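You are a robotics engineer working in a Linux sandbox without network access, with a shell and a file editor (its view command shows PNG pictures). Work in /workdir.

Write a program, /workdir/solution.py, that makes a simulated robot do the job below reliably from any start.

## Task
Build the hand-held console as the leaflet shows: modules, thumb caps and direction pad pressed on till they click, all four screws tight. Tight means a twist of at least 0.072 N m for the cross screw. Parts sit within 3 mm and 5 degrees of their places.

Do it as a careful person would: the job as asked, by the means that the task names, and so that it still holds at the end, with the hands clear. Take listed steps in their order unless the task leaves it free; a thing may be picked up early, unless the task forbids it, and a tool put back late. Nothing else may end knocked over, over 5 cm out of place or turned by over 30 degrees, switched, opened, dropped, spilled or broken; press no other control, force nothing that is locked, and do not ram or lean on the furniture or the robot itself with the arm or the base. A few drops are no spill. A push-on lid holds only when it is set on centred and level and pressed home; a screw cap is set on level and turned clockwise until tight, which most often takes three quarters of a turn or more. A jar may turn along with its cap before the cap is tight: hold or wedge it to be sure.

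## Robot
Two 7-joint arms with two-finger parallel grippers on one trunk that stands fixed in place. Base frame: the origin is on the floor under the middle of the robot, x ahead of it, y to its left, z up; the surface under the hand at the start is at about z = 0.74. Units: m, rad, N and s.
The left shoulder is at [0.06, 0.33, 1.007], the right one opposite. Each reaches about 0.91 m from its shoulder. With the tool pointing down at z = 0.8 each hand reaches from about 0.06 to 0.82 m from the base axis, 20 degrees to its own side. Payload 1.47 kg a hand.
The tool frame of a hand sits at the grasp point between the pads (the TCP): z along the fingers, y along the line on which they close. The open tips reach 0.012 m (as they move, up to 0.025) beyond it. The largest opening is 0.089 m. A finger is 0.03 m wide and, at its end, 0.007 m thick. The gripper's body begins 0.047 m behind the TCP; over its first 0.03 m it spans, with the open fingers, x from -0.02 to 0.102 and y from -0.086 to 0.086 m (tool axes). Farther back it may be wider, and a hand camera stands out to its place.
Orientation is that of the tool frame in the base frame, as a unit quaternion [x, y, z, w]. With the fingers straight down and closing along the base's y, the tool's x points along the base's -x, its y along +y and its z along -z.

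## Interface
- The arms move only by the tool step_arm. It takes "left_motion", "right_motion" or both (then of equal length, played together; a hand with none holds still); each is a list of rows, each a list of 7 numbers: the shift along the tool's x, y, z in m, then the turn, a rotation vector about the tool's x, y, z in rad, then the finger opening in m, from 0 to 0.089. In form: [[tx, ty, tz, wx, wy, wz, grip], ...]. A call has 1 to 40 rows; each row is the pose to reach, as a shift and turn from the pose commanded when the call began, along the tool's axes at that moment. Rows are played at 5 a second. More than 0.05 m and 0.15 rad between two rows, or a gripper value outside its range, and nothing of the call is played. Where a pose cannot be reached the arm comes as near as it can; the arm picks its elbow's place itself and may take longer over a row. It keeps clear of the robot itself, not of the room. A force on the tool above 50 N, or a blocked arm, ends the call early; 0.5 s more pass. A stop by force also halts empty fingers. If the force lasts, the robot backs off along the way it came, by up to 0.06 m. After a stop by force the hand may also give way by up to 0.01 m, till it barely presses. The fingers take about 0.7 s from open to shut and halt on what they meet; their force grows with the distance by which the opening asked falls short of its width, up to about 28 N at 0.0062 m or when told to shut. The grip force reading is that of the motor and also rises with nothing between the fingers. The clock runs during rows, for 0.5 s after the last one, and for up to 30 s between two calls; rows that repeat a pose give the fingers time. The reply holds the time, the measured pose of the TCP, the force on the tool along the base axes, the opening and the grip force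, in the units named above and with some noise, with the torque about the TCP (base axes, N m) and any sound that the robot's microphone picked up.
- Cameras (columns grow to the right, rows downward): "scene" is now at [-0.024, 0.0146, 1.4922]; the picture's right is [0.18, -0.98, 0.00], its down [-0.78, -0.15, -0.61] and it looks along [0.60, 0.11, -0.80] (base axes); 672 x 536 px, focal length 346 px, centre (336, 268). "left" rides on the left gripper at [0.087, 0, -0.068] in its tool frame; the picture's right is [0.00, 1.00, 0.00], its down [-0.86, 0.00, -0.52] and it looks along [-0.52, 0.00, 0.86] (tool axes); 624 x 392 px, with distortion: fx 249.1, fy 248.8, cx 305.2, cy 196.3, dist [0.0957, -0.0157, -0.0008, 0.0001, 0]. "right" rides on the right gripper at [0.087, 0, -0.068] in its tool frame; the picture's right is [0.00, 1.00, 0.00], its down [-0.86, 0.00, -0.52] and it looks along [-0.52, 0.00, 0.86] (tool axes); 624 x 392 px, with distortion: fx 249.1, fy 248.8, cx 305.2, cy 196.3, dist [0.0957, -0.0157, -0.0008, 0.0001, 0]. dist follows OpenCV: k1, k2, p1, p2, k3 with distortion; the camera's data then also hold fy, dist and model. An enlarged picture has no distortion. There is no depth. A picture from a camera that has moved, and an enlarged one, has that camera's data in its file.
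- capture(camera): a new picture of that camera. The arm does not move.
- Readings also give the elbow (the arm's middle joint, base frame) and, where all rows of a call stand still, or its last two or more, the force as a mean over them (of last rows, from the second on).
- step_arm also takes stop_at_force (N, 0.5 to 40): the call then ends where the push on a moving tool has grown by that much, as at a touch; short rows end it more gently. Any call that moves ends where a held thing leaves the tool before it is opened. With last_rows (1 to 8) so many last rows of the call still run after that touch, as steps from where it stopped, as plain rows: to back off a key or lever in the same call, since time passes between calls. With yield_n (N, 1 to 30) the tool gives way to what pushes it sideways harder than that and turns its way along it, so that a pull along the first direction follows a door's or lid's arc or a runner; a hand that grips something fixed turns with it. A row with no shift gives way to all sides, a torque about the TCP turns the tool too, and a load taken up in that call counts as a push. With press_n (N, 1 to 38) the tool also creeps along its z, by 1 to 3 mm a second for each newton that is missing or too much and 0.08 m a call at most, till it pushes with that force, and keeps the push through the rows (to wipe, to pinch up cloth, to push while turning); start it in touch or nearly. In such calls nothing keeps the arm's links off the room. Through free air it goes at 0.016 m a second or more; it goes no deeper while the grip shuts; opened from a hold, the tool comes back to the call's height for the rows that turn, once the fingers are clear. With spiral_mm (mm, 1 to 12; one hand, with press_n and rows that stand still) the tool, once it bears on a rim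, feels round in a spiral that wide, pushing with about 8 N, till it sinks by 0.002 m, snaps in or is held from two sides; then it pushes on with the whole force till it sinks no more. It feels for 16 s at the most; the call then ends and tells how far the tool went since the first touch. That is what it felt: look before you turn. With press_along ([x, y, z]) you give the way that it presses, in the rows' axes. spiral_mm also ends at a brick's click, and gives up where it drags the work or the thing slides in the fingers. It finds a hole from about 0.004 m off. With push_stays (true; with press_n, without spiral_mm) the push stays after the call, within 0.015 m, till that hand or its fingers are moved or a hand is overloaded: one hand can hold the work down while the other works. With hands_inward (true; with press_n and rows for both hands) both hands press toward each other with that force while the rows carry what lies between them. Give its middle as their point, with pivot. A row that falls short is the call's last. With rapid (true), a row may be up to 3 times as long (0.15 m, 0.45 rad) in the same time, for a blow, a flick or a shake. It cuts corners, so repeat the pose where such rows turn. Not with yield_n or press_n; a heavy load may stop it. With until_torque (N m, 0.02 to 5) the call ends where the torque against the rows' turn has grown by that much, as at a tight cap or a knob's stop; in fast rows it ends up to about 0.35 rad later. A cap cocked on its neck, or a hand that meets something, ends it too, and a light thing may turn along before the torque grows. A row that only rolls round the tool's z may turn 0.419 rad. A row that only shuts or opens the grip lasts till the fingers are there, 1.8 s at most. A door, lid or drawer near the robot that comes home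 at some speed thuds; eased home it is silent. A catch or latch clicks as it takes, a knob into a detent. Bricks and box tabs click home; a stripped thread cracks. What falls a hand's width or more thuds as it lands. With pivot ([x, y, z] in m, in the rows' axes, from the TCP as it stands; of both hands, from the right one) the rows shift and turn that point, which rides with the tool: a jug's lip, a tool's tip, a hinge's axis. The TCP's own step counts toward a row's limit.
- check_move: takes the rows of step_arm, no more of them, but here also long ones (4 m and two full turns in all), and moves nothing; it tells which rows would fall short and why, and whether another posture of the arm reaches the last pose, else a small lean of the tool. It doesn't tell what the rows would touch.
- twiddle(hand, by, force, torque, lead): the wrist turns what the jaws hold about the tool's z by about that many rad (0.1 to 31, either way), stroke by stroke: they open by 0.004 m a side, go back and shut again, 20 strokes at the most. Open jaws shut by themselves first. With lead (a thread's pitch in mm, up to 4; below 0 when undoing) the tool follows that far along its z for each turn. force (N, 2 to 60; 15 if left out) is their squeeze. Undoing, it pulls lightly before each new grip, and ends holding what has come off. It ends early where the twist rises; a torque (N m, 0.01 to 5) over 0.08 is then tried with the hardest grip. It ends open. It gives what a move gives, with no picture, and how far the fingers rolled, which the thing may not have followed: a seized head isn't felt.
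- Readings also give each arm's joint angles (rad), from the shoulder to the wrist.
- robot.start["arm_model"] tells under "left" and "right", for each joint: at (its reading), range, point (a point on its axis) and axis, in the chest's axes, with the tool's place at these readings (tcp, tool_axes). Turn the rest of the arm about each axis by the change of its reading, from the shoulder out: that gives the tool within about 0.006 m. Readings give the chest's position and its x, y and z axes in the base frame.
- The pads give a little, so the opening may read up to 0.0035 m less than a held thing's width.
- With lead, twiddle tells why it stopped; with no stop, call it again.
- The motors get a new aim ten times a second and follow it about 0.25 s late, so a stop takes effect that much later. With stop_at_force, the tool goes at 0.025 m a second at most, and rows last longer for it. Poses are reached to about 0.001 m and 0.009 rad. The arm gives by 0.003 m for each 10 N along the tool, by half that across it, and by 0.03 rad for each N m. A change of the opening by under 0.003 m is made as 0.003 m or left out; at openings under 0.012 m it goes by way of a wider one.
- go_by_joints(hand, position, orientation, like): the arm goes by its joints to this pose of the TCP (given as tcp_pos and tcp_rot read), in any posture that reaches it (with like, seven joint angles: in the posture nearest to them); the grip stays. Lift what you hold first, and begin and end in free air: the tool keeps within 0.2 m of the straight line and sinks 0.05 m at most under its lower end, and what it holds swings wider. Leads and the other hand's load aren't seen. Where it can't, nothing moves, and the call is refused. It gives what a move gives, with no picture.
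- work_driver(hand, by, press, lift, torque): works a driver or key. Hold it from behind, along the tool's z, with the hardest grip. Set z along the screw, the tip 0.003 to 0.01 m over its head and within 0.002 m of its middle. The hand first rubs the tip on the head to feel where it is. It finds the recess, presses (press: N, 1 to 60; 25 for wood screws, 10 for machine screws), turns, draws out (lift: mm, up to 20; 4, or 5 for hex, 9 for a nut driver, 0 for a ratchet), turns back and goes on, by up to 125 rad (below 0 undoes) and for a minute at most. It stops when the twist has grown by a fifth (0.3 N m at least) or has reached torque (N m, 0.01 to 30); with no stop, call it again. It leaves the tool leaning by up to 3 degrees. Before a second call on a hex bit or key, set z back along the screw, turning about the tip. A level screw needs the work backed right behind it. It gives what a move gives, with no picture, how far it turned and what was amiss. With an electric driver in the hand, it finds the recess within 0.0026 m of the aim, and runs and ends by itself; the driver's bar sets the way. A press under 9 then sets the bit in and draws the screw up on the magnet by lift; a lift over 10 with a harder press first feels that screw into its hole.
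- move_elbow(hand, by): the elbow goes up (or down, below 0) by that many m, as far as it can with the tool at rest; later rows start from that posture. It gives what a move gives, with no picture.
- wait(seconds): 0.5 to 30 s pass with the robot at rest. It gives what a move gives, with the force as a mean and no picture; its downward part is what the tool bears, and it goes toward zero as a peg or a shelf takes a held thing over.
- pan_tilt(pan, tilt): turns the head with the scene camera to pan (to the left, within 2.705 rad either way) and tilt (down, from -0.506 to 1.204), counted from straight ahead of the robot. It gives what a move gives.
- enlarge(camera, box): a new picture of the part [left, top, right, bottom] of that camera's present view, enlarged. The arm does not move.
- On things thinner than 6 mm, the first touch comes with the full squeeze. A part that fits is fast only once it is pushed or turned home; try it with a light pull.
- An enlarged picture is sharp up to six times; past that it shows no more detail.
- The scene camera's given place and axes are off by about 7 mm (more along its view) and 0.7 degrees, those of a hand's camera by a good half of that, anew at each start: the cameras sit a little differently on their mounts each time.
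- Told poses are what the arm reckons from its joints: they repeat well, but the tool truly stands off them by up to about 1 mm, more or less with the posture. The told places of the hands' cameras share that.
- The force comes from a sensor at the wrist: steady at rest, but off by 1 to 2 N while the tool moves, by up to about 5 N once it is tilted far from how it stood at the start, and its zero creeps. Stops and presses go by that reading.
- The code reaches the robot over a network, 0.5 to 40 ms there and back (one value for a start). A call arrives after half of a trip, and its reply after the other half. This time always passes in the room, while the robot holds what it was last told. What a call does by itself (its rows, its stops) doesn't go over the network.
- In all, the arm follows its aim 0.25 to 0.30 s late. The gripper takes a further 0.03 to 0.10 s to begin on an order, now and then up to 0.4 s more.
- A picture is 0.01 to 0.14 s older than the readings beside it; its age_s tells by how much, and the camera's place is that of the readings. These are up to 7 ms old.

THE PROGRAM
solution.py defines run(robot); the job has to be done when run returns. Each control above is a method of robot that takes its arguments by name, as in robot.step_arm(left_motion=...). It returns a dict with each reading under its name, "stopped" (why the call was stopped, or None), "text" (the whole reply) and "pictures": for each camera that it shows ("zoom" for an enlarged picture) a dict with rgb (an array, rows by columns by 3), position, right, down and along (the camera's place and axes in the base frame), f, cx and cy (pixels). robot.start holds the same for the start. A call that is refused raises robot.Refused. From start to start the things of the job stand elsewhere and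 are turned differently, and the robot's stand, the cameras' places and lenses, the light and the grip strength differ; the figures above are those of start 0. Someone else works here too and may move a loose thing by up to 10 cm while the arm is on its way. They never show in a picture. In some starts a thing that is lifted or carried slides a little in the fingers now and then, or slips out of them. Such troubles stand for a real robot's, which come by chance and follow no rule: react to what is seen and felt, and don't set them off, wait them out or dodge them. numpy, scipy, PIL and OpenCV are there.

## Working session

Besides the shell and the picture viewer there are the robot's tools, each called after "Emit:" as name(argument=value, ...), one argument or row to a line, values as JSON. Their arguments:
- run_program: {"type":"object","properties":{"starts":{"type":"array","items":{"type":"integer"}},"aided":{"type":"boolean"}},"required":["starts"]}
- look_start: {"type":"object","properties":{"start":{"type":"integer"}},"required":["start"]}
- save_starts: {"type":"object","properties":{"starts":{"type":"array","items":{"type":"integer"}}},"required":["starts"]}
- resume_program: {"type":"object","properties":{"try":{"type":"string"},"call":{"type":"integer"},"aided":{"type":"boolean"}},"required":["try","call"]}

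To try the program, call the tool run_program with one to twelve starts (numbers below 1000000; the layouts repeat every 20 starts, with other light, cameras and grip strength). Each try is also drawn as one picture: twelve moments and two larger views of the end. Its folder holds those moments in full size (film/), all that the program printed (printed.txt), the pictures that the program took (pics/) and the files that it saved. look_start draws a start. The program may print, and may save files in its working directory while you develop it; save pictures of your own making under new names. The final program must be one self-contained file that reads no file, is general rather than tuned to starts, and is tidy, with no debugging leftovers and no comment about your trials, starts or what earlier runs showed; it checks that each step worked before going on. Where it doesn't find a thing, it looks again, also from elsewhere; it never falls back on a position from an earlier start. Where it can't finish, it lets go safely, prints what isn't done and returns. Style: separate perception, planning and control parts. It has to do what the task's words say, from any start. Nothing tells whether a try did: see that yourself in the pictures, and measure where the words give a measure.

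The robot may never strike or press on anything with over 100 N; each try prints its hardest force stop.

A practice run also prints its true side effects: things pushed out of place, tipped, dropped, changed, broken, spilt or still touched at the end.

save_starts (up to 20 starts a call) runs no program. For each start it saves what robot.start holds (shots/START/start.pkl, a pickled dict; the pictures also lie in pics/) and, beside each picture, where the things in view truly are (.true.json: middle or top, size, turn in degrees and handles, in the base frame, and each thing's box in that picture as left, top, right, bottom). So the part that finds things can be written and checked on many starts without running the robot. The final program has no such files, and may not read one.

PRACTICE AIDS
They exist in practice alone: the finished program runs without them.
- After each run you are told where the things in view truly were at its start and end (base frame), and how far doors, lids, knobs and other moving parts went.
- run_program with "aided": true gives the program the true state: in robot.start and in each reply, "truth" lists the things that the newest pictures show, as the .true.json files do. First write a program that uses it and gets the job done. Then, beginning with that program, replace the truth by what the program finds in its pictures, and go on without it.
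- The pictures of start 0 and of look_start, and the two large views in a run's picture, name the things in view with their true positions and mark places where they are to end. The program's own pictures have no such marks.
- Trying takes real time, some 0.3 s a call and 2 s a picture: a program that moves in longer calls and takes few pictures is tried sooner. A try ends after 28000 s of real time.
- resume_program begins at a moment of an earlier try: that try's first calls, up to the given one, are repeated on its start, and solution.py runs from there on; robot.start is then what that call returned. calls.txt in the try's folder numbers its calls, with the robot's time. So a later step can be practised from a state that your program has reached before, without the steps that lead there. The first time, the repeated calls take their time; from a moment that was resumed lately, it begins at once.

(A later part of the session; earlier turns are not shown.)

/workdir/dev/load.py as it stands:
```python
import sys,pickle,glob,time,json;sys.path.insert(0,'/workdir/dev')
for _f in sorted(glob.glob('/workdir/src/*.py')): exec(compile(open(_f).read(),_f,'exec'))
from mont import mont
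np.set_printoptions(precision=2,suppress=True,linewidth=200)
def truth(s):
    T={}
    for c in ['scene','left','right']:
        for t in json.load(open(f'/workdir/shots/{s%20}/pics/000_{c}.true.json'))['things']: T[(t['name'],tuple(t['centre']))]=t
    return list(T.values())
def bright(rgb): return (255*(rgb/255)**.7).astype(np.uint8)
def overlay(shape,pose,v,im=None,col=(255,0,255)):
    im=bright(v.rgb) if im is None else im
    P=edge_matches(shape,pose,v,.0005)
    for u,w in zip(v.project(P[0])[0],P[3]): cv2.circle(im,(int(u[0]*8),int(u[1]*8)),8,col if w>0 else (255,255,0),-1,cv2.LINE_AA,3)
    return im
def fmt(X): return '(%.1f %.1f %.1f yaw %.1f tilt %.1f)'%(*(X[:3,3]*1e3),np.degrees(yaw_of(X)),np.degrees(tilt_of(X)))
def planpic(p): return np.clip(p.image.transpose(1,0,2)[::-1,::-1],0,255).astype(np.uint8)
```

Emit:
run_program(
  starts=[23,26,27,28,29,30,31,32],
)

```text
start 23: the program ran to its end; ended at 1425 s after 1352 calls; force stops 0; side effects: none; picture: runs/052_start23/film.png
truly, at the start (base frame, m): beige back shell middle [0.391, 0.192, 0.76], turned 84.0 degrees; silver flat battery middle [0.395, 0.001, 0.745], turned 30.0 degrees; green main board middle [0.58, 0.138, 0.756], turned 63.0 degrees; black screen middle [0.703, 0.338, 0.757], turned -86.0 degrees; teal front shell middle [0.62, 0.541, 0.754], turned -22.0 degrees; round speaker middle [0.469, 0.009, 0.744], turned -176.0 degrees; round speaker middle [0.576, -0.253, 0.744], turned -24.0 degrees; blue processor module middle [0.509, -0.097, 0.747], turned 99.0 degrees; red amplifier module middle [0.617, -0.168, 0.747], turned 76.0 degrees; black thumb cap middle [0.704, 0.053, 0.748], turned 92.0 degrees; black thumb cap middle [0.609, 0.002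, 0.748], turned 169.0 degrees; orange direction pad middle [0.633, -0.247, 0.747], turned -165.0 degrees; cross screw middle [0.573, 0.0, 0.744], turned -159.0 degrees; cross screw middle [0.391, -0.133, 0.744], turned -172.0 degrees; cross screw middle [0.73, 0.256, 0.744], turned -138.0 degrees; cross screw middle [0.439, -0.089, 0.744], turned -147.0 degrees
truly, at the end (base frame, m): beige back shell middle [0.389, 0.19, 0.76], turned 81.0 degrees; silver flat battery middle [0.382, 0.192, 0.748], turned 81.0 degrees; green main board middle [0.385, 0.191, 0.769], turned 81.0 degrees; black screen middle [0.385, 0.191, 0.774], turned -99.0 degrees; teal front shell middle [0.389, 0.19, 0.769], turned 81.0 degrees; round speaker middle [0.429, 0.242, 0.747], turned -152.0 degrees; round speaker middle [0.411, 0.128, 0.747], turned -30.0 degrees; blue processor module middle [0.382, 0.167, 0.763], turned 81.0 degrees; red amplifier module middle [0.391, 0.223, 0.763], turned 81.0 degrees; black thumb cap middle [0.704, 0.053, 0.748], turned 92.0 degrees; black thumb cap middle [0.609, 0.002, 0.748], turned 169.0 degrees; orange direction pad middle [0.633, -0.247, 0.747], turned -165.0 degrees; cross screw middle [0.417, 0.074, 0.785], turned -26.0 degrees; cross screw middle [0.333, 0.085, 0.787], turned 18.0 degrees; cross screw middle [0.452, 0.292, 0.785], turned 50.0 degrees; cross screw middle [0.324, 0.086, 0.785], turned -87.0 degrees
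setback: the screw does not go into its place
setback: the screw does not sit in its place
setback: the screw does not sit in the fingers as it should
setback: the screw does not sit in its place
setback: the screw does not sit in its place
setback: no screw is to be seen
FAILED fit the screw

start 26: the program ran to its end; ended at 2145 s after 1611 calls; force stops 0; side effects: none; picture: runs/052_start26/film.png
truly, at the start (base frame, m): beige back shell middle [0.566, 0.094, 0.76], turned -95.0 degrees; silver flat battery middle [0.733, -0.061, 0.745], turned -13.0 degrees; green main board middle [0.682, 0.063, 0.77], turned -91.0 degrees; black screen middle [0.734, 0.286, 0.757], turned -83.0 degrees; teal front shell middle [0.534, 0.415, 0.754], turned -140.0 degrees; round speaker middle [0.32, -0.306, 0.744], turned -60.0 degrees; round speaker middle [0.653, -0.247, 0.744], turned -90.0 degrees; blue processor module middle [0.56, -0.155, 0.747], turned -28.0 degrees; red amplifier module middle [0.569, -0.297, 0.747], turned 144.0 degrees; black thumb cap middle [0.559, -0.219, 0.748], turned 67.0 degrees; black thumb cap middle [0.449, -0.185, 0.748], turned -7.0 degrees; orange direction pad middle [0.481, -0.391, 0.747], turned -5.0 degrees; cross screw middle [0.483, -0.184, 0.744], turned 74.0 degrees; cross screw middle [0.373, -0.106, 0.744], turned 165.0 degrees; cross screw middle [0.465, -0.151, 0.744], turned -107.0 degrees; screw block middle [0.654, -0.135, 0.747], turned -90.0 degrees
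truly, at the end (base frame, m): beige back shell middle [0.364, 0.065, 0.76], turned -97.0 degrees; silver flat battery middle [0.373, 0.064, 0.748], turned -97.0 degrees; green main board middle [0.368, 0.064, 0.769], turned -97.0 degrees; black screen middle [0.368, 0.064, 0.774], turned 83.0 degrees; teal front shell middle [0.364, 0.065, 0.769], turned -97.0 degrees; round speaker middle [0.341, 0.126, 0.747], turned -7.0 degrees; round speaker middle [0.327, 0.011, 0.747], turned -100.0 degrees; blue processor module middle [0.371, 0.088, 0.763], turned -97.0 degrees; red amplifier module middle [0.364, 0.032, 0.763], turned -97.0 degrees; black thumb cap middle [0.376, -0.023, 0.785], turned 105.0 degrees; black thumb cap middle [0.397, 0.147, 0.785], turned -14.0 degrees; orange direction pad middle [0.362, 0.152, 0.782], turned 83.0 degrees; cross screw middle [0.423, 0.169, 0.781], turned 82.0 degrees; cross screw middle [0.306, -0.039, 0.781], turned 102.0 degrees; cross screw middle [0.396, -0.05, 0.781], turned 57.0 degrees; processor chip middle [0.524, 0.665, 0.749], turned -90.0 degrees
setback: the battery slipped out of the fingers
setback: the hand met something on its way down
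setback: the hand met something on its way down
setback: the screw is not driven home
setback: the screw is not driven home
setback: the screw is not driven home
setback: the screw is not driven home
DONE

start 27: the program ran to its end; ended at 1122 s after 884 calls; force stops 0; side effects: none; picture: runs/052_start27/film.png
truly, at the start (base frame, m): beige back shell middle [0.611, 0.173, 0.76], turned -85.0 degrees; silver flat battery middle [0.572, -0.184, 0.745], turned -147.0 degrees; green main board middle [0.761, 0.142, 0.768], turned 79.0 degrees; black screen middle [0.773, 0.403, 0.757], turned -93.0 degrees; teal front shell middle [0.53, 0.492, 0.754], turned 100.0 degrees; round speaker middle [0.709, -0.164, 0.744], turned -51.0 degrees; round speaker middle [0.51, 0.046, 0.744], turned -64.0 degrees; blue processor module middle [0.497, 0.219, 0.747], turned -44.0 degrees; red amplifier module middle [0.381, -0.145, 0.747], turned -100.0 degrees; black thumb cap middle [0.539, -0.122, 0.748], turned 55.0 degrees; black thumb cap middle [0.587, -0.043, 0.748], turned 79.0 degrees; orange direction pad middle [0.64, -0.212, 0.747], turned 91.0 degrees; cross screw middle [0.357, -0.036, 0.744], turned 155.0 degrees; cross screw middle [0.408, 0.117, 0.744], turned 131.0 degrees; cross screw middle [0.51, 0.12, 0.744], turned -72.0 degrees; cross screw middle [0.529, -0.318, 0.744], turned -135.0 degrees
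truly, at the end (base frame, m): beige back shell middle [0.605, 0.179, 0.76], turned -86.0 degrees; silver flat battery middle [0.614, 0.18, 0.748], turned -86.0 degrees; green main board middle [0.63, 0.18, 0.774], turned -86.0 degrees; black screen middle [0.773, 0.403, 0.757], turned -93.0 degrees; teal front shell middle [0.53, 0.492, 0.754], turned 100.0 degrees; round speaker middle [0.571, 0.235, 0.747], turned 13.0 degrees; round speaker middle [0.579, 0.119, 0.747], turned -30.0 degrees; blue processor module middle [0.497, 0.219, 0.747], turned -44.0 degrees; red amplifier module middle [0.685, 0.208, 0.747], turned 97.0 degrees; black thumb cap middle [0.539, -0.122, 0.748], turned 55.0 degrees; black thumb cap middle [0.587, -0.043, 0.748], turned 79.0 degrees; orange direction pad middle [0.587, -0.243, 0.747], turned 92.0 degrees; cross screw middle [0.357, -0.037, 0.744], turned -170.0 degrees; cross screw middle [0.407, 0.116, 0.744], turned 167.0 degrees; cross screw middle [0.51, 0.12, 0.744], turned -36.0 degrees; cross screw middle [0.529, -0.318, 0.744], turned -135.0 degrees
setback: the battery does not sit in its place
setback: the amplifier module does not click home
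setback: no amplifier module is to be seen
setback: no amplifier module is to be seen
setback: no amplifier module is to be seen
setback: no amplifier module is to be seen
FAILED fit the amplifier module

start 28: the program ran to its end; ended at 1783 s after 1259 calls; force stops 0; side effects: none; picture: runs/052_start28/film.png
truly, at the start (base frame, m): beige back shell middle [0.566, 0.117, 0.76], turned 97.0 degrees; silver flat battery middle [0.388, -0.272, 0.745], turned 86.0 degrees; green main board middle [0.699, 0.09, 0.77], turned -100.0 degrees; black screen middle [0.697, 0.279, 0.757], turned -69.0 degrees; teal front shell middle [0.538, 0.416, 0.754], turned 68.0 degrees; round speaker middle [0.4, 0.16, 0.744], turned 9.0 degrees; round speaker middle [0.523, -0.262, 0.744], turned 115.0 degrees; blue processor module middle [0.599, -0.247, 0.747], turned -32.0 degrees; red amplifier module middle [0.434, -0.05, 0.747], turned 50.0 degrees; black thumb cap middle [0.516, -0.081, 0.748], turned -112.0 degrees; black thumb cap middle [0.582, -0.374, 0.748], turned 127.0 degrees; orange direction pad middle [0.517, -0.133, 0.747], turned 131.0 degrees; cross screw middle [0.707, -0.33, 0.744], turned 129.0 degrees; cross screw middle [0.423, -0.174, 0.744], turned -19.0 degrees; cross screw middle [0.607, -0.106, 0.744], turned 37.0 degrees; cross screw middle [0.499, -0.035, 0.744], turned -74.0 degrees
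truly, at the end (base frame, m): beige back shell middle [0.317, -0.034, 0.76], turned 98.0 degrees; silver flat battery middle [0.31, -0.035, 0.748], turned 98.0 degrees; green main board middle [0.313, -0.035, 0.769], turned 98.0 degrees; black screen middle [0.313, -0.035, 0.774], turned 97.0 degrees; teal front shell middle [0.318, -0.034, 0.769], turned 97.0 degrees; round speaker middle [0.356, -0.088, 0.747], turned 45.0 degrees; round speaker middle [0.341, 0.028, 0.747], turned 122.0 degrees; blue processor module middle [0.316, -0.059, 0.763], turned 98.0 degrees; red amplifier module middle [0.309, -0.002, 0.764], turned 97.0 degrees; black thumb cap middle [0.306, -0.123, 0.785], turned -165.0 degrees; black thumb cap middle [0.283, 0.048, 0.785], turned 179.0 degrees; orange direction pad middle [0.34, -0.118, 0.782], turned 97.0 degrees; cross screw middle [0.287, -0.15, 0.781], turned 84.0 degrees; cross screw middle [0.258, 0.07, 0.781], turned 137.0 degrees; cross screw middle [0.348, 0.082, 0.781], turned 163.0 degrees; cross screw middle [0.377, -0.138, 0.781], turned 26.0 degrees
setback: the amplifier module does not sit in its place
DONE

start 29: the program ran to its end; ended at 657 s after 602 calls; force stops 0; side effects: hand main is still touched; hand amp is still touched; picture: runs/052_start29/film.png
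truly, at the start (base frame, m): beige back shell middle [0.451, 0.111, 0.76], turned -23.0 degrees; silver flat battery middle [0.651, -0.087, 0.745], turned 92.0 degrees; green main board middle [0.735, 0.077, 0.77], turned -71.0 degrees; black screen middle [0.728, 0.27, 0.757], turned -94.0 degrees; teal front shell middle [0.492, 0.353, 0.754], turned 180.0 degrees; round speaker middle [0.426, -0.328, 0.744], turned -137.0 degrees; round speaker middle [0.5, -0.131, 0.744], turned 86.0 degrees; blue processor module middle [0.463, -0.07, 0.747], turned 173.0 degrees; red amplifier module middle [0.728, -0.403, 0.747], turned -92.0 degrees; black thumb cap middle [0.589, -0.208, 0.748], turned 178.0 degrees; black thumb cap middle [0.646, -0.181, 0.748], turned 65.0 degrees; orange direction pad middle [0.604, -0.279, 0.747], turned -61.0 degrees; cross screw middle [0.819, -0.349, 0.744], turned 17.0 degrees; cross screw middle [0.529, -0.044, 0.744], turned 71.0 degrees; cross screw middle [0.585, -0.353, 0.744], turned -91.0 degrees; cross screw middle [0.388, -0.134, 0.744], turned -83.0 degrees
truly, at the end (base frame, m): beige back shell middle [0.451, 0.107, 0.76], turned -22.0 degrees; silver flat battery middle [0.454, 0.114, 0.748], turned -22.0 degrees; green main board middle [0.442, 0.575, 0.968], turned 68.0 degrees; black screen middle [0.728, 0.27, 0.757], turned -94.0 degrees; teal front shell middle [0.492, 0.353, 0.754], turned 180.0 degrees; round speaker middle [0.493, 0.056, 0.747], turned -69.0 degrees; round speaker middle [0.386, 0.1, 0.747], turned 124.0 degrees; blue processor module middle [0.461, -0.069, 0.747], turned 172.0 degrees; red amplifier module middle [0.453, 0.604, 0.96], turned 69.0 degrees; black thumb cap middle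 [0.589, -0.208, 0.748], turned 178.0 degrees; black thumb cap middle [0.646, -0.181, 0.748], turned 65.0 degrees; orange direction pad middle [0.604, -0.279, 0.747], turned -61.0 degrees; cross screw middle [0.819, -0.349, 0.744], turned 17.0 degrees; cross screw middle [0.529, -0.044, 0.744], turned 71.0 degrees; cross screw middle [0.585, -0.353, 0.744], turned -91.0 degrees; cross screw middle [0.389, -0.134, 0.744], turned -47.0 degrees
setback: the amplifier module does not sit in its place
setback: the console is no longer where it was
setback: the hand met something on its way down
setback: the hand met something on its way down
setback: the hand met something on its way down
FAILED fit the amplifier module
setback: the hand met something on its way down
setback: the hand met something on its way down
setback: the hand met something on its way down
setback: the hand met something on its way down
setback: the hand met something on its way down

start 30: the program ran to its end; ended at 772 s after 603 calls; force stops 0; side effects: none; picture: runs/052_start30/film.png
truly, at the start (base frame, m): beige back shell middle [0.564, 0.065, 0.76], turned -90.0 degrees; silver flat battery middle [0.431, -0.026, 0.745], turned 174.0 degrees; green main board middle [0.416, 0.12, 0.756], turned -76.0 degrees; black screen middle [0.685, 0.266, 0.757], turned -67.0 degrees; teal front shell middle [0.696, 0.426, 0.754], turned 13.0 degrees; round speaker middle [0.445, -0.104, 0.744], turned 93.0 degrees; round speaker middle [0.377, -0.228, 0.744], turned -121.0 degrees; blue processor module middle [0.535, -0.247, 0.747], turned 151.0 degrees; red amplifier module middle [0.527, -0.407, 0.747], turned -136.0 degrees; black thumb cap middle [0.401, -0.333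, 0.748], turned -8.0 degrees; black thumb cap middle [0.444, -0.368, 0.748], turned -108.0 degrees; orange direction pad middle [0.515, -0.128, 0.747], turned -39.0 degrees; cross screw middle [0.651, 0.007, 0.744], turned -11.0 degrees; cross screw middle [0.353, -0.126, 0.744], turned -72.0 degrees; cross screw middle [0.635, -0.22, 0.744], turned -107.0 degrees; cross screw middle [0.591, -0.112, 0.744], turned -23.0 degrees
truly, at the end (base frame, m): beige back shell middle [0.552, 0.064, 0.76], turned -91.0 degrees; silver flat battery middle [0.561, 0.064, 0.748], turned -91.0 degrees; green main board middle [0.497, -0.294, 0.756], turned 162.0 degrees; black screen middle [0.685, 0.266, 0.757], turned -67.0 degrees; teal front shell middle [0.696, 0.426, 0.754], turned 13.0 degrees; round speaker middle [0.521, 0.007, 0.747], turned 62.0 degrees; round speaker middle [0.523, 0.123, 0.747], turned -58.0 degrees; blue processor module middle [0.535, -0.247, 0.747], turned 151.0 degrees; red amplifier module middle [0.425, -0.114, 0.747], turned -151.0 degrees; black thumb cap middle [0.401, -0.333, 0.748], turned -8.0 degrees; black thumb cap middle [0.444, -0.368, 0.748], turned -108.0 degrees; orange direction pad middle [0.515, -0.128, 0.747], turned -39.0 degrees; cross screw middle [0.651, 0.008, 0.744], turned 24.0 degrees; cross screw middle [0.353, -0.126, 0.744], turned -72.0 degrees; cross screw middle [0.635, -0.22, 0.744], turned -107.0 degrees; cross screw middle [0.591, -0.112, 0.744], turned -23.0 degrees
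setback: the console is no longer where it was
setback: the console is no longer where it was
setback: the console is no longer where it was
setback: the console is no longer where it was
setback: the console is no longer where it was
FAILED fit the amplifier module

start 31: the program ran to its end; ended at 1922 s after 1371 calls; force stops 0; side effects: none; picture: runs/052_start31/film.png
truly, at the start (base frame, m): beige back shell middle [0.581, 0.092, 0.76], turned -87.0 degrees; silver flat battery middle [0.44, -0.088, 0.745], turned -115.0 degrees; green main board middle [0.699, 0.065, 0.77], turned -90.0 degrees; black screen middle [0.716, 0.298, 0.757], turned -100.0 degrees; teal front shell middle [0.539, 0.328, 0.754], turned -174.0 degrees; round speaker middle [0.417, 0.104, 0.744], turned 39.0 degrees; round speaker middle [0.379, -0.318, 0.744], turned -157.0 degrees; blue processor module middle [0.584, -0.125, 0.747], turned -87.0 degrees; red amplifier module middle [0.651, -0.255, 0.747], turned 57.0 degrees; black thumb cap middle [0.47, -0.256, 0.748], turned -45.0 degrees; black thumb cap middle [0.527, -0.184, 0.748], turned 108.0 degrees; orange direction pad middle [0.516, -0.124, 0.747], turned -44.0 degrees; cross screw middle [0.575, -0.241, 0.744], turned -78.0 degrees; cross screw middle [0.739, -0.059, 0.744], turned 111.0 degrees; cross screw middle [0.543, -0.059, 0.744], turned -167.0 degrees; cross screw middle [0.425, -0.251, 0.744], turned 127.0 degrees
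truly, at the end (base frame, m): beige back shell middle [0.311, -0.025, 0.76], turned -88.0 degrees; silver flat battery middle [0.319, -0.025, 0.748], turned -88.0 degrees; green main board middle [0.315, -0.026, 0.769], turned -88.0 degrees; black screen middle [0.315, -0.025, 0.774], turned 92.0 degrees; teal front shell middle [0.312, -0.025, 0.769], turned -88.0 degrees; round speaker middle [0.283, -0.085, 0.747], turned 71.0 degrees; blue processor module middle [0.314, -0.002, 0.763], turned -88.0 degrees; red amplifier module middle [0.316, -0.058, 0.764], turned -88.0 degrees; black thumb cap middle [0.331, 0.061, 0.785], turned 48.0 degrees; black thumb cap middle [0.337, -0.111, 0.785], turned 110.0 degrees; orange direction pad middle [0.296, 0.06, 0.782], turned 3.0 degrees; cross screw middle [0.361, -0.134, 0.781], turned 80.0 degrees; cross screw middle [0.353, 0.087, 0.781], turned 129.0 degrees; cross screw middle [0.262, 0.084, 0.781], turned 141.0 degrees; cross screw middle [0.27, -0.137, 0.781], turned 99.0 degrees; processor chip middle [0.524, 0.665, 0.749], turned -90.0 degrees
setback: the console is no longer where it was
setback: the screw is not driven home
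setback: the screw is not driven home
DONE

start 32: the program ran to its end; ended at 1922 s after 1384 calls; force stops 0; side effects: none; picture: runs/052_start32/film.png
truly, at the start (base frame, m): beige back shell middle [0.571, 0.073, 0.76], turned -82.0 degrees; silver flat battery middle [0.514, -0.232, 0.745], turned 73.0 degrees; green main board middle [0.714, 0.068, 0.77], turned 91.0 degrees; black screen middle [0.69, 0.293, 0.757], turned -59.0 degrees; teal front shell middle [0.541, 0.357, 0.754], turned -81.0 degrees; round speaker middle [0.35, -0.155, 0.744], turned -148.0 degrees; round speaker middle [0.784, -0.256, 0.744], turned -60.0 degrees; blue processor module middle [0.361, 0.006, 0.747], turned -95.0 degrees; red amplifier module middle [0.616, -0.264, 0.747], turned -103.0 degrees; black thumb cap middle [0.465, 0.166, 0.748], turned -72.0 degrees; black thumb cap middle [0.603, -0.129, 0.748], turned -71.0 degrees; orange direction pad middle [0.381, -0.245, 0.747], turned 142.0 degrees; cross screw middle [0.439, -0.368, 0.744], turned -100.0 degrees; cross screw middle [0.551, -0.117, 0.744], turned -85.0 degrees; cross screw middle [0.473, -0.04, 0.744], turned -140.0 degrees; cross screw middle [0.432, -0.037, 0.744], turned 152.0 degrees
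truly, at the end (base frame, m): beige back shell middle [0.358, 0.192, 0.76], turned -114.0 degrees; silver flat battery middle [0.366, 0.188, 0.748], turned -114.0 degrees; green main board middle [0.362, 0.19, 0.769], turned -114.0 degrees; black screen middle [0.362, 0.19, 0.774], turned 66.0 degrees; teal front shell middle [0.358, 0.192, 0.769], turned -114.0 degrees; round speaker middle [0.307, 0.151, 0.747], turned 158.0 degrees; round speaker middle [0.354, 0.258, 0.747], turned 33.0 degrees; blue processor module middle [0.372, 0.212, 0.763], turned -115.0 degrees; red amplifier module middle [0.348, 0.16, 0.764], turned -114.0 degrees; black thumb cap middle [0.414, 0.261, 0.785], turned -51.0 degrees; black thumb cap middle [0.344, 0.104, 0.785], turned -50.0 degrees; orange direction pad middle [0.383, 0.275, 0.782], turned 157.0 degrees; cross screw middle [0.355, 0.072, 0.781], turned 90.0 degrees; cross screw middle [0.445, 0.275, 0.781], turned 56.0 degrees; cross screw middle [0.272, 0.109, 0.781], turned 100.0 degrees; processor chip middle [0.524, 0.665, 0.749], turned -90.0 degrees
setback: the speaker is no longer where it was
setback: the amplifier module does not sit in its place
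DONE
```

```bash
cd /workdir; for s in 23 26 27 28 29 30 31 32; do echo "== $s"; grep -n "^seated" runs/052_start$s/log.txt | grep -n "ampl\|proc" | cut -d: -f2- | tr -s ' '; done; ./sm 052_start27 | cut -c1-300 | sed -n 3,7p;  ./sm 052_start29 | cut -c1-300 | sed -n 5,7p; ./sm 052_start30 | cut -c1-300 | sed -n 5,7p
```

```text
== 23
360:seated amplifier module [-0.27 -0.03 0.22 -8.83 0.22 -1.7 ] 0.99
430:seated processor module [-0.2 0. 0.02 -0.56 6.58 -2.7 ] 0.97
== 26
528:seated amplifier module [ -1.61 -0.5 -3.16 18.08 -23.94 -18.8 ] 0.57
561:seated amplifier module [ -0.24 -0.27 3.56 -33.45 -54.2 9.46] 0.73
580:seated amplifier module [-0.39 -0.08 -0.13 -8.22 1.3 0.95] 0.92
653:seated processor module [ -0.29 -0.27 -0.3 9.37 -10.88 3.24] 0.76
== 27
== 28
418:seated amplifier module [ 0.05 0.45 0.78 7.59 -84.96 -5.16] 0.76
441:seated amplifier module [ -0.38 0.18 1.05 23.96 -56.14 3.96] 0.82
446:seated amplifier module [ -0.6 -0.44 1.97 -19.46 -64.21 -0.63] 0.94
514:seated processor module [-0.22 0.02 -0.02 4.54 11.04 0.64] 0.91
== 29
424:seated amplifier module [ 0.16 0.05 1.43 -2.76 -97.79 2.71] 0.97
448:seated amplifier module [ -0.03 -0.21 0.47 -23.11 -87.67 0.65] 0.83
== 30
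== 31
392:seated amplifier module [ -0.14 -0.01 1.13 -12.73 -35.73 2.82] 0.91
451:seated processor module [ -0.43 0.08 0.64 0.23 3.85 -10.31] 0.94
== 32
491:seated amplifier module [ 0.09 -0.08 1.12 -10.93 -94.96 -5.64] 0.98
515:seated amplifier module [ -0.05 0.02 1.12 -12.34 -68.63 -4.44] 0.99
520:seated amplifier module [ -0.39 0.11 0.43 -5.35 -63.7 -2.76] 0.99
581:seated processor module [ -0.25 -0.05 0.35 2.21 -42.15 -7.44] 0.94
194:T 2 speaker;sb -0.29;seat -0.01 -0.06 -0.19 0.87;ck 215
242:T 3 battery;sb 0.67;seat 0.76 1.21 2.31 0.76;339:!the battery does not sit in its place;seat 0.42 1.28 -0.04 0.86;seat 0.6 1.22 0.09 1.0;ck 335
367:T 4 main board;sb -0.05;seat 0.32 0.25 -0.15 0.88;ck 427
460:T 5 amplifier module;sb 6.12;sb 4.12;sb 3.12;541:!the amplifier module does not click home;631:!no amplifier module is to be seen;704:!no amplifier module is to be seen;777:!no amplifier module is to be seen;842:!no amplifier module is to be seen;
276:T 4 main board;sb -0.32;seat 0.35 0.28 -0.27 0.85;ck 331
367:T 5 amplifier module;sb 2.36;seat 0.16 0.05 1.43 0.97;425:!the amplifier module does not sit in its place;seat -0.03 -0.21 0.47 0.83;478:!the console is no longer where it was;495:!the hand met something on its way down;513:!the hand met something on its way down;531:!the hand met something on i
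271:T 4 main board;sb 0.14;seat 0.08 0.27 -0.14 0.82;ck 272
320:T 5 amplifier module;sb 11.46;372:tug -3.6;sb 11.87;tug -1.59;sb 11.24;414:tug -5.7;sb 10.58;sb 10.68;438:tug -2.5;444:!the console is no longer where it was;500:!the console is no longer where it was;554:!the console is no longer where it was;608:!the console is no longer where it was;663:!the 
```

```bash
cd /workdir; for s in 29 32 ; do n=$(grep -n "> lower.*amplifier" runs/052_start$s/log.txt | head -1 | cut -d: -f1); ./ln 052_start$s $((n-2)) $((n+16)) 215 | sed "s/'yield_n': 1/y/"; done; ./ln 052_start27 505 541 215 | sed "s/'yield_n': 1/y/" | head -24
```

```text
 held_fit amplifier module [357] (484.9 103.5 766.5 yaw -22.6 tilt 0.2) q0.84 s78 moved [-0.18 0.01 0.06 -0.18 4.86 0.57]
 settle_fit main board [353, 354, 358, 359, 360] (454.6 115.9 753.3 yaw -22.8 tilt 0.2) q0.87 s439 moved [0.12 0. -0.06 -0.04 -2.47 0.6]
> lower right amplifier module (479.9 105.2 782.7 yaw -22.6 tilt 179.5) [380s]
 #361 t406 step r 2x[0 26.] p [479. 105.3 795.] F [0.2 -0.1 -0.2] M [10. 20. -10.] w34.1 g21 
 #362 t407 step r 2x[0.44 0.38 2.56 -1.38 -0.39 3.15 26.] p [478.9 104.4 792.4] F [0.1 0. 0.1] M [10. 10. 0.] w34.1 g22 
 #363 t408 step r 2x[0.18 -0.47 -0.05 6.06 -3.89 -5.12 26.] p [479.3 105. 792.5] F [0.1 -0.1 0.2] M [20. -10. 0.] w34.1 g22 
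 #364 t410 step r 17x[0.01 -0.04 10.05 0. 0. 0. 26.] sf3.0 p [479.8 104.9 790.1] F [0.4 -0.1 0.8] M [10. 20. 0.] w34.1 g21 STOP8
 #365 t427 step r 7x[0 26.] {pn12, 'spiral_mm': 2.5} p [479.8 101.7 786.3] F [1.9 -1.4 8.4] M [0. -150. -110.] w34.1 g22 the right tool went since the first touch: [-0.0004, -0.0037, -0.0032] 
 #366 t428 step r 2x[0 26.] p [479.8 101.8 786.3] F [1.7 -1.7 8.5] M [10. -160. -120.] w34.1 g22 
short by 2.36
 #367 t430 step r 7x[0 26.] {pn17, y} p [479.8 102. 783.5] F [1.1 1.1 13.5] M [-50. -50. -140.] w34.1 g20 heard: snap 
 #368 t432 step r 5x[0 26.] {pn15, y} p [479.8 102. 783.5] F [1.6 1.1 14.] M [-70. 50. -100.] w34.1 g22 
 #369 t433 step r 5x[0 26.] {pn8, y} p [479.7 101.9 783.6] F [2.2 1.6 8.2] M [40. 10. -70.] w34.1 g22 
 #370 t435 step r 5x[0 26.] {pn3, y} p [479. 101. 783.5] F [0. 0.2 4.4] M [100. -60. -60.] w34.1 g21 
 #371 t436 step r 5x[0 26.] {pn1, y} p [478.1 100.9 783.6] F [0.2 0.3 0.4] M [30. -50. -40.] w34.1 g21 
 #372 t438 step r 2x[0 41.] p [479.2 100.7 784.2] F [-0.3 0. -0.1] M [-10. -60. 0.] w40.8 g0 
 #373 t439 step r 5x[0. 0. -12. 0. 0. 0. 41.] p [478.9 100.6 796.3] F [-0.1 -0.2 0.] M [20. -30. -10.] w40.8 g0 
 #374 t440 step r 3x[-0.17 0.68 -35.27 0. 0. 0. 41.] p [478.9 101.2 832.] F [0.2 0.3 0.2] M [-50. 10. -10.] w40.8 g0 
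 #375 t442 step r 1x[-0.05 0.25 -15. 0. 0. 0. 89.] p [478.6 100.5 846.7] F [0. 0.3 0.] M [-60. -20. 0.] w88.8 g0 
 held_fit amplifier module [431] (351.4 158.4 766.8 yaw -112.9 tilt 0.3) q0.87 s77 moved [0.1 0. -0.09 -1. -4.54 0.89]
 settle_fit main board [426, 427, 428, 432, 433, 434] (364.2 189.0 752.6 yaw -112.9 tilt 0.2) q0.91 s529 moved [0.02 0.01 0.06 0.13 1.62 -0.2]
> lower right amplifier module (353.6 163.6 782.5 yaw 66.3 tilt 179.4) [470s]
 #435 t513 step r 2x[0 26.] p [354.9 165.1 795.3] F [0.3 -0.2 0.6] M [30. 60. 10.] w34.1 g19 
 #436 t514 step r 2x[-0.52 0.03 3.22 1.02 11.59 -1.17 26.] p [355.3 164.3 791.6] F [0.3 -0.3 0.5] M [50. 70. 10.] w34.1 g18 
 #437 t515 step r 2x[0.03 -0.68 -0.48 4.22 -0.65 -1.12 26.] p [353.7 164.6 793.] F [0.2 -0.4 0.] M [60. 60. 10.] w34.1 g19 
 #438 t516 step r 2x[0.39 0.91 0.91 0.87 -2.83 -1.12 26.] p [355. 164.5 791.7] F [0.5 -0.3 0.4] M [40. 90. 10.] w34.1 g19 
 #439 t518 step r 17x[-0.09 0.07 9.61 0. 0. 0. 26.] sf3.0 p [355.1 165.1 789.9] F [0.8 0. 0.7] M [50. 110. 10.] w34.1 g19 STOP8
 #440 t534 step r 7x[0 26.] {pn12, 'spiral_mm': 2.5} p [353.2 165. 783.7] F [0.3 -0.3 1.9] M [80. 30. 10.] w34.1 g19 the right tool went since the first touch: [-0.002, -0.0005, -0.0058] | heard: snap | STOP7
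 #441 t536 step r 2x[0 26.] p [353.2 165. 783.7] F [0.3 -0.3 0.7] M [60. 50. 10.] w34.1 g19 
short by 0.12
 #442 t537 step r 2x[0 41.] p [353.2 165. 783.7] F [0.2 -0.3 0.4] M [50. 50. 20.] w40.8 g0 
 #443 t538 step r 5x[-0. 0. -12. 0. 0. 0. 41.] p [353.4 164.7 795.4] F [0.2 -0.3 0.1] M [40. 60. 10.] w40.8 g0 
 #444 t539 step r 3x[0.38 -0.32 -35.86 0. 0. 0. 41.] p [353.5 164.1 831.4] F [0.3 -0.4 0.1] M [60. 70. 10.] w40.8 g0 
 #445 t541 step r 1x[0.13 -0.15 -15. 0. 0. 0. 89.] p [352.8 165.3 846.5] F [0.2 -0.2 0.1] M [20. 60. 20.] w88.4 g0 
 #448 t542 step r 3x[-71. 0.9 0.06 -0.39 0.2 0.75 89.] p [324.8 99.6 845.6] F [0. -0.9 0.] M [130. 20. 10.] w88.4 g0 
 track main board [446, 447, 449, 450] (362.9 188.8 752.5 yaw -113.9 tilt 0.6) q0.84 s294 moved [0.6 -1.13 -0.1 -7.75 6.79 -18.3]
 seated_fit amplifier module [446, 447, 449, 450] (349.3 158.4 756.2 yaw -114.2 tilt 5.2) q0.98 s423 moved [0.09 -0.08 1.12 -10.93 -94.96 -5.64]
seated amplifier module [0.09 -0.08 1.12 -10.93 -94.96 -5.64] 0.98
 #463 t528 step l 2x[-0.59 0.17 2.6 -7.18 -5.45 -3.26 26.] p [617.6 142.6 793.8] F [-4.7 0.3 12.4] M [-120. -210. -50.] w33.9 g28 
 #464 t530 step l 22x[-0.37 -0.22 12.81 0. 0. 0. 26.] sf3.0 p [617.2 143.1 794.1] F [-0.7 -0.3 1.3] M [10. -20. -40.] w33.9 g27 STOP6
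 #465 t534 step l 7x[0 26.] {pn12, 'spiral_mm': 2.5} p [617.5 145. 788.6] F [-0.1 -0.5 1.1] M [70. -20. -20.] w33.9 g27 the left tool went since the first touch: [0.0003, 0.0017, -0.0056] | STOP7
 #466 t535 step l 2x[0 26.] p [617.7 144.9 788.6] F [-0.2 -0.3 0.1] M [80. 0. -20.] w33.9 g28 
short by 6.12
 #467 t552 step l 7x[0 26.] {pn12, 'spiral_mm': 2.5} p [615.7 146.3 786.6] F [0.2 -2.9 7.6] M [-50. 10. -100.] w33.9 g27 the left tool went since the first touch: [-0.003, 0.0021, -0.0016] 
 #468 t553 step l 2x[0 26.] p [615.7 146.4 786.6] F [0.5 -2.8 7.5] M [-20. 20. -90.] w33.9 g27 
short by 4.12
 #469 t570 step l 7x[0 26.] {pn12, 'spiral_mm': 2.5} p [618.1 149.1 785.7] F [-0.2 1.1 7.3] M [170. -10. 170.] w33.9 g28 the left tool went since the first touch: [0.0022, 0.0027, -0.0009] 
 #470 t571 step l 2x[0 26.] p [618. 149. 785.6] F [-0.3 1.3 7.3] M [210. 10. -10.] w33.9 g27 
short by 3.12
 #471 t573 step l 7x[0 26.] {pn17, y} p [618.2 148.5 785.4] F [-1. 0. 16.1] M [100. -50. 0.] w33.9 g27 
 #472 t575 step l 7x[0 26.] {pn21, y} p [618. 148.5 785.] F [-0.6 -0.3 21.] M [150. -80. 0.] w33.9 g27 
 #473 t576 step l 5x[0 26.] {pn15, y} p [618. 148.4 785.] F [-0.5 0.1 17.1] M [170. -190. -30.] w33.9 g28 
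 #474 t578 step l 5x[0 26.] {pn8, y} p [616.9 149.1 785.1] F [0.9 -0.5 8.8] M [100. -70. -20.] w33.9 g27 
 #475 t579 step l 5x[0 26.] {pn3, y} p [616.1 149. 785.2] F [0.5 -0.5 3.9] M [110. -80. -40.] w33.9 g28 
 #476 t581 step l 5x[0 26.] {pn1, y} p [616.2 150.1 785.1] F [-0.8 -0.5 -0.1] M [70. 10. -20.] w33.9 g27 
 #477 t582 step l 2x[0 41.] p [616.1 150.1 784.8] F [-0.2 -0.2 -0.9] M [70. -30. -20.] w40.5 g0 
 #478 t584 step l 5x[0. 0. -12. 0. 0. 0. 41.] p [616.6 150.4 796.7] F [-0.3 0.1 -1.1] M [100. -40. -30.] w40.5 g0 
 #479 t585 step l 3x[0.19 1.04 -34.23 0. 0. 0. 41.] p [617.3 150. 830.8] F [-0.1 -0.6 -1.4] M [100. -10. -30.] w40.5 g0 
> press_home left amplifier module (614.8 148.0 758.0 yaw -84.9 tilt 1.5) [527s]
 #480 t586 step l 2x[0 0.] p [616.5 149.8 831.] F [-0.5 -0.6 0.] M [90. -70. -30.] w24.3 g28 
 #481 t587 step l 1x[2.46 -2.26 -0.23 30.31 -5.69 -0.09 0.] p [620.1 148. 831.4] F [-0.1 -0.9 -0.1] M [130. -10. -30.] w24.3 g28 
 #482 t589 step l 3x[0.37 1.04 28.48 2.96 2.82 1.28 0.] sf5 p [619.8 147. 803.5] F [-1.3 -0.5 2.1] M [50. 0. -30.] w24.3 g28 
```

```bash
cd /workdir; ./ln 052_start27 484 504 190; python3 dev/fv.py 052_start27 $(sed -n 484,504p runs/052_start27/log.txt | grep -o "\[[0-9, ]*\] (" | tr -d '[](,' | awk '{print $NF}' | head -4)
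```

```text
 settle_fit amplifier module [439, 443] (380.0 -144.9 740.6 yaw -99.9 tilt 0.1) q0.99 s212 moved [0.05 0.05 0.22 1.17 -0.91 0.53]
 settle_fit amplifier module [443] (380.0 -144.8 740.5 yaw -99.8 tilt 0.1) q0.99 s105 moved [-0.11 0.03 -0.12 0.12 1.15 1.44]
 #444 t506 step l 2x[0.43 -0.28 0.32 4.24 2.96 -1.7 46.] p [382.4 -140. 791.4] F [0.4 -0.4 -0.2] M [70. 60. -20.] w46.5 g0 
 #445 t510 step l 17x[-0.46 -0.06 24.02 4.24 2.96 -1.7 46.] sf3.5 p [383.2 -139. 767.5] F [0.3 0. -0.2] M [30. 40. -30.] w46.5 g0 
 #446 t511 step l 2x[0.6 0.71 0.12 -3.41 -3.49 3.92 46.] p [381.5 -139.5 767.3] F [0. -0.3 -0.4] M [70. 0. -20.] w46.5 g0 
 #447 t512 step l 2x[-0.18 -0.89 -0.08 -3.41 -3.49 3.92 46.] p [382.7 -139.6 767.4] F [-0.1 -0.5 -0.1] M [90. -10. -20.] w46.5 g0 
 #448 t514 step l 5x[0 26.] p [382.5 -139.5 767.4] F [0.1 -0.6 0.] M [100. 20. -20.] w33.9 g28 
 #449 t516 step l 4x[-0.02 0. -6. 0. 0. 0. 26.] sf8 p [382.1 -139.3 773.4] F [0.2 -0.6 -0.8] M [120. 30. -30.] w33.9 g27 
 #450 t517 step l 4x[-0.25 0.13 -59.49 0. 0. 0. 26.] p [382.9 -139.6 833.8] F [0. -0.7 -0.2] M [110. 20. -30.] w33.9 g27 
> offer left amplifier module (33.1 4.0 15.8 yaw 0.0) [443s]
 #451 t519 go_b l [0.21 0.47 0.01 1.81 -0.02 0.86 -1.24] p [611.8 204.2 833.9] F [0. -0.1 -0.5] M [20. 10. -30.] w33.9 g27 
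 held_fit amplifier module [452] (611.0 202.6 806.9 yaw -85.4 tilt 2.2) q0.84 s70 moved [-3.02 0.19 -0.25 17.56 -32.33 20.08]
 track main board [453, 454] (612.3 173.4 753.1 yaw -84.5 tilt 0.1) q0.92 s231 moved [0.45 -1.12 0.54 -0.17 0.9 0.6]
 #455 t522 step l 3x[61.34 0.89 0.63 -20.59 32.47 -17.16 26.] p [616.3 145.3 831.8] F [0.2 -1. -0.4] M [170. 40. -40.] w33.9 g27 
 #456 t524 step l 4x[1.31 -0.74 38.01 -2.08 2.24 -4.4 26.] sf5 p [616.8 142.9 794.6] F [0. -0.3 0.6] M [100. -30. -10.] w33.9 g28 
 held_fit amplifier module [457] (615.9 140.2 767.6 yaw -84.0 tilt 0.3) q0.90 s74 moved [0.07 0.06 -0.03 2.17 -1.01 -1.71]
 settle_fit main board [453, 454, 458, 459] (612.4 173.5 752.7 yaw -84.4 tilt 0.2) q0.82 s382 moved [-0.09 0.08 -0.36 -2.01 0.91 0.72]
> lower left amplifier module (615.6 143.6 782.2 yaw -83.6 tilt 178.0) [453s]
 #460 t525 step l 2x[0 26.] p [616.8 142.9 794.6] F [0.6 -0.5 0.7] M [80. -30. -20.] w33.9 g27 
 #461 t526 step l 2x[-0.42 0.07 3.61 -5.81 -6.9 6.7 26.] p [616.9 142.7 793.8] F [-0.9 -0.6 4.4] M [-10. -30. -40.] w33.9 g27 
 #462 t527 step l 2x[-0.58 0.15 2.81 -0.35 -0.82 -3.12 26.] p [616.9 142.7 793.6] F [-3.1 0.7 9.4] M [-50. -100. -60.] w33.9 g27 
```

View /workdir/pics/m.png

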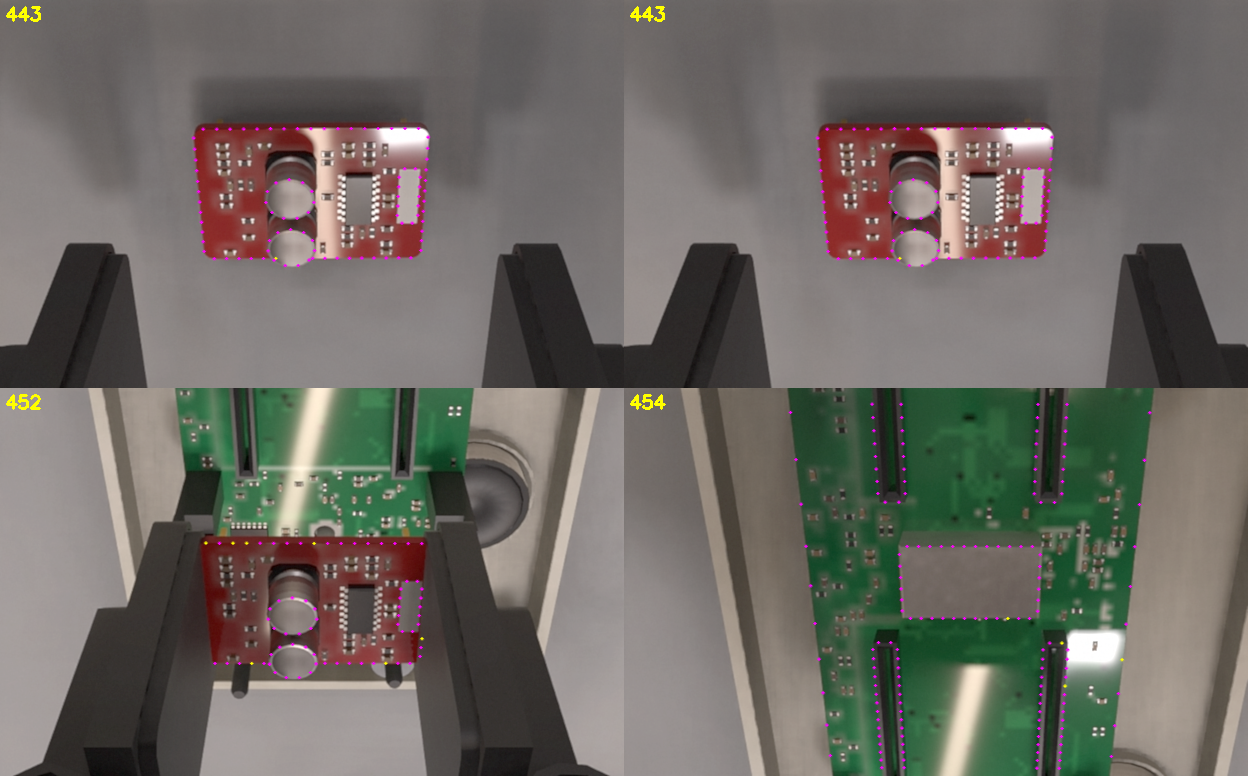

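```bash
cd /workdir; ./ln 052_start30 352 372 170 | grep -v "go_b\|2x\[0 "; ./sm 052_start26 | cut -c1-420 | sed -n '4p;6p;14,17p'; ./ln 052_start26 476 580 170 | grep -v " #.*step.*[^0-9]$" | grep -v go_b | cut -c1-170 | head -40
```

```text
 #295 t346 step r 5x[0.71 -0.26 -61.05 0. 0. 0. 26.] p [531.7 -402.5 833.8] F [-0.4 0.1 0.1] M [0. -50. 0.] w34.0 g28 
> offer right amplifier module (33.2 4.0 15.8 yaw -0.0) [309s]
 held_fit amplifier module [297] (569.4 -21.7 805.6 yaw -89.4 tilt 1.1) q0.82 s76 moved [6.68 0.23 0.06 0.11 15.47 -4.32]
 track main board [298, 299] (568.0 63.1 750.8 yaw -89.9 tilt 0.3) q0.93 s243 moved [0.43 -0.42 -1.89 -1.54 -4.19 -2.15]
 #300 t350 step r 2x[52.16 -1.81 0.51 3.35 -22.9 6.94 26.] p [568.2 29.5 833.7] F [-0.6 0.2 0.4] M [-10. -90. 0.] w34.0 g27 
 #301 t352 step r 5x[1.93 -0.1 41.18 -3.74 6.8 -7.22 26.] sf5 p [568. 31.6 793.4] F [-0.7 0.3 3.2] M [-110. -90. 0.] w34.0 g27 
 held_fit amplifier module [302] (568.0 30.9 765.2 yaw -89.7 tilt 0.5) q0.84 s79 moved [0.07 -0.02 -0.04 -2.82 -7.18 1.22]
 settle_fit main board [298, 299, 303, 304] (567.9 63.1 750.8 yaw -89.8 tilt 0.2) q0.87 s371 moved [0.03 -0.09 -0.02 -0.16 0.41 1.3]
> lower right amplifier module (567.9 29.4 780.8 yaw 89.9 tilt 179.6) [317s]
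 #306 t354 step r 2x[-0.92 0.34 3.07 6.16 4.04 1.72 26.] p [568.2 31.1 793.3] F [-2.4 -0.4 7.] M [-120. -120. -30.] w34.0 g27 
 #307 t355 step r 2x[-0.54 0.06 2.97 1.91 -3.03 1.75 26.] p [568.9 31.3 792.9] F [-4.3 -1.4 11.5] M [-240. -200. -70.] w34.0 g27 
 #308 t356 step r 2x[-0.74 -0.65 2.57 4.74 -3.04 -1.09 26.] p [569. 31.4 792.9] F [-3.2 -0.6 13.1] M [-220. -290. -40.] w34.0 g28 
 #309 t357 step r 21x[0.07 0.04 12.56 0. 0. 0. 26.] sf3.0 p [568.1 30.8 793.5] F [-0.1 0.7 2.1] M [-30. -80. 20.] w34.0 g28 STOP5
 #310 t374 step r 7x[0 26.] {pn12, 'spiral_mm': 2.5} p [567.8 30.8 793.3] F [-3.8 -2.5 10.6] M [-170. -230. -80.] w34.0 g27 the right tool went since the first touch: [0.
short by 11.46
 #312 t376 step r 1x[-0.04 0.02 -2.2 0. 0. 0. 26.] p [567.9 30.8 793.4] F [-0.3 -0.8 6.2] M [-90. -190. -50.] w34.0 g27 
tug -3.6
241:T 3 battery;315:!the battery slipped out of the fingers;sb 0.9;seat -0.32 0.66 -0.06 0.91;ck 346
444:T 5 amplifier module;sb -0.77;501:!the hand met something on its way down;seat -1.61 -0.5 -3.16 0.57;534:!the hand met something on its way down;seat -0.24 -0.27 3.56 0.73;seat -0.39 -0.08 -0.13 0.92;ck 523
1059:T 13 tighten;head 6.8;driven False 7.2 [ -0.44 0.53 183.51];1144:!the screw is not driven home;head 3.9;driven True 1.2 [ -1.72 0.08 188.33];ck 1091
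1214:T 14 tighten;head 6.7;driven True 7.0 [ -4.6 -0.15 190.04];1276:!the screw is not driven home;head 3.5;driven True 1.5 [ -7.09 -0.04 195.61];ck 1209
1338:T 15 tighten;head 8.4;driven False 8.0 [ -7.87 -0.26 193.82];1385:!the screw is not driven home;head 3.3;driven True 2.2 [ -8.84 -0.02 199.87];ck 1321
1455:T 16 tighten;head 6.4;driven False 4.7 [-13.63 0.11 200.68];1504:!the screw is not driven home;head 2.2;driven True 1.2 [-11.87 0.96 203.96];ck 1422
 held_fit amplifier module [417] (370.5 26.1 766.8 yaw -95.6 tilt 0.1) q0.87 s80 moved [-0.1 0.01 0.22 1.33 -7.41 3.18]
 settle_fit main board [413, 414, 418, 419] (373.5 59.7 753.0 yaw -95.4 tilt 0.2) q0.75 s320 moved [0. 0.07 0.24 -0.71 2.24 -1.45]
> lower right amplifier module (371.5 33.3 782.3 yaw 84.5 tilt 179.5) [414s]
 #424 t490 step r 18x[-0.12 0.02 10.42 0. 0. 0. 26.] sf3.0 p [372.2 33.3 789.3] F [0.4 0.2 0.] M [0. 30. 30.] w34.0 g17 STOP7
short by -0.77
> press_home right amplifier module (371.6 24.3 752.4 yaw -95.4 tilt 0.3) [453s]
 #438 t526 step r 4x[-0.7 0.04 33.56 -2.86 1.71 -1.34 0.] sf5 p [374.7 23.1 800.4] F [0.3 -0.5 0.6] M [50. 10. 20.] w0.0 g19 STOP4
setback: the hand met something on its way down
> take_stock [454s]
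> clear_hands [454s]
> look_over_bench [456s]
 #446 t537 pan_ r [-1.2 -0.33 0.01 2.28 0.01 1.2 0.01] {'pan': 0.1, 'tilt': 0.88} p [200.3 -679.2 1001.] F [0.2 -0.1 0.] M [30. 30. 10.] w8.0 g0 
 head [3.93 4.53 2.49 2.16 12.79 7.46] 6
> find_console [465s]
 track back shell [461, 462] (371.3 57.0 739.8 yaw -95.5 tilt 0.2) q0.94 s284 moved [-1.96 1.66 -0.14 -1.97 2.01 -23.09]
> install amplifier module [472s]
> recheck_seat amplifier module [472s]
 track main board [465, 466, 468, 469] (375.9 56.0 752.8 yaw -95.5 tilt 0.4) q0.83 s394 moved [0.52 0.69 -0.08 -6.17 2.66 1.34]
 seated_fit amplifier module [465, 466, 468, 469] (372.4 24.6 752.3 yaw -96.5 tilt 1.4) q0.57 s153 moved [-1.61 -0.5 -3.16 18.08 -23.94 -18.8]
seated amplifier module [-1.61 -0.5 -3.16 18.08 -23.94 -18.8] 0.57
> press_home right amplifier module (372.4 24.6 752.3 yaw -96.5 tilt 1.4) [477s]
 #473 t559 step r 4x[0.87 0.71 33.33 -8.21 -1.46 -1.42 0.] sf5 p [376.1 23.2 800.5] F [0.5 -0.7 0.6] M [90. 20. 20.] w0.0 g22 STOP4
setback: the hand met something on its way down
> take_stock [479s]
> clear_hands [479s]
> look_over_bench [482s]
 #481 t570 pan_ r [-1.18 -0.33 -0. 2.28 -0.01 1.2 0.01] {'pan': 0.1, 'tilt': 0.88} p [200.4 -680.7 1000.8] F [0.3 -0.6 -0.2] M [100. 40. 10.] w8.0 g0 
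 head [3.93 4.53 2.49 2.16 12.79 7.46] 6
> find_console [490s]
 track back shell [496, 497] (371.6 56.7 739.9 yaw -95.5 tilt 0.1) q0.94 s286 moved [-0.5 2.19 0.1 -1.81 1.87 -20.89]
> install amplifier module [496s]
> recheck_seat amplifier module [496s]
 track main board [500, 501, 503, 504] (376.3 56.0 752.7 yaw -95.6 tilt 0.3) q0.82 s388 moved [0.2 0.7 -0.15 -4.62 2.23 -1.52]
 seated_fit amplifier module [500, 501, 503, 504] (372.8 23.3 759.0 yaw -95.0 tilt 3.7) q0.73 s231 moved [-0.24 -0.27 3.56 -33.45 -54.2 9.46]
seated amplifier module [-0.24 -0.27 3.56 -33.45 -54.2 9.46] 0.73
> press_home right amplifier module (372.8 23.3 759.0 yaw -95.0 tilt 3.7) [500s]
 #509 t596 step r 24x[-0.09 -0.06 14. 0. 0. 0. 0.] sf3.0 p [376.4 22.8 799.9] F [0.1 -0.6 0.8] M [50. 60. 10.] w0.0 g23 STOP14
 track main board [519, 520, 522, 523] (375.2 56.5 752.0 yaw -95.4 tilt 0.3) q0.85 s498 moved [-0.39 -1.08 -0.74 -2.43 -4.89 4.09]
 seated_fit amplifier module [519, 520, 522, 523] (372.1 23.9 754.8 yaw -95.3 tilt 0.6) q0.92 s344 moved [-0.39 -0.08 -0.13 -8.22 1.3 0.95]
seated amplifier module [-0.39 -0.08 -0.13 -8.22 1.3 0.95] 0.92
```

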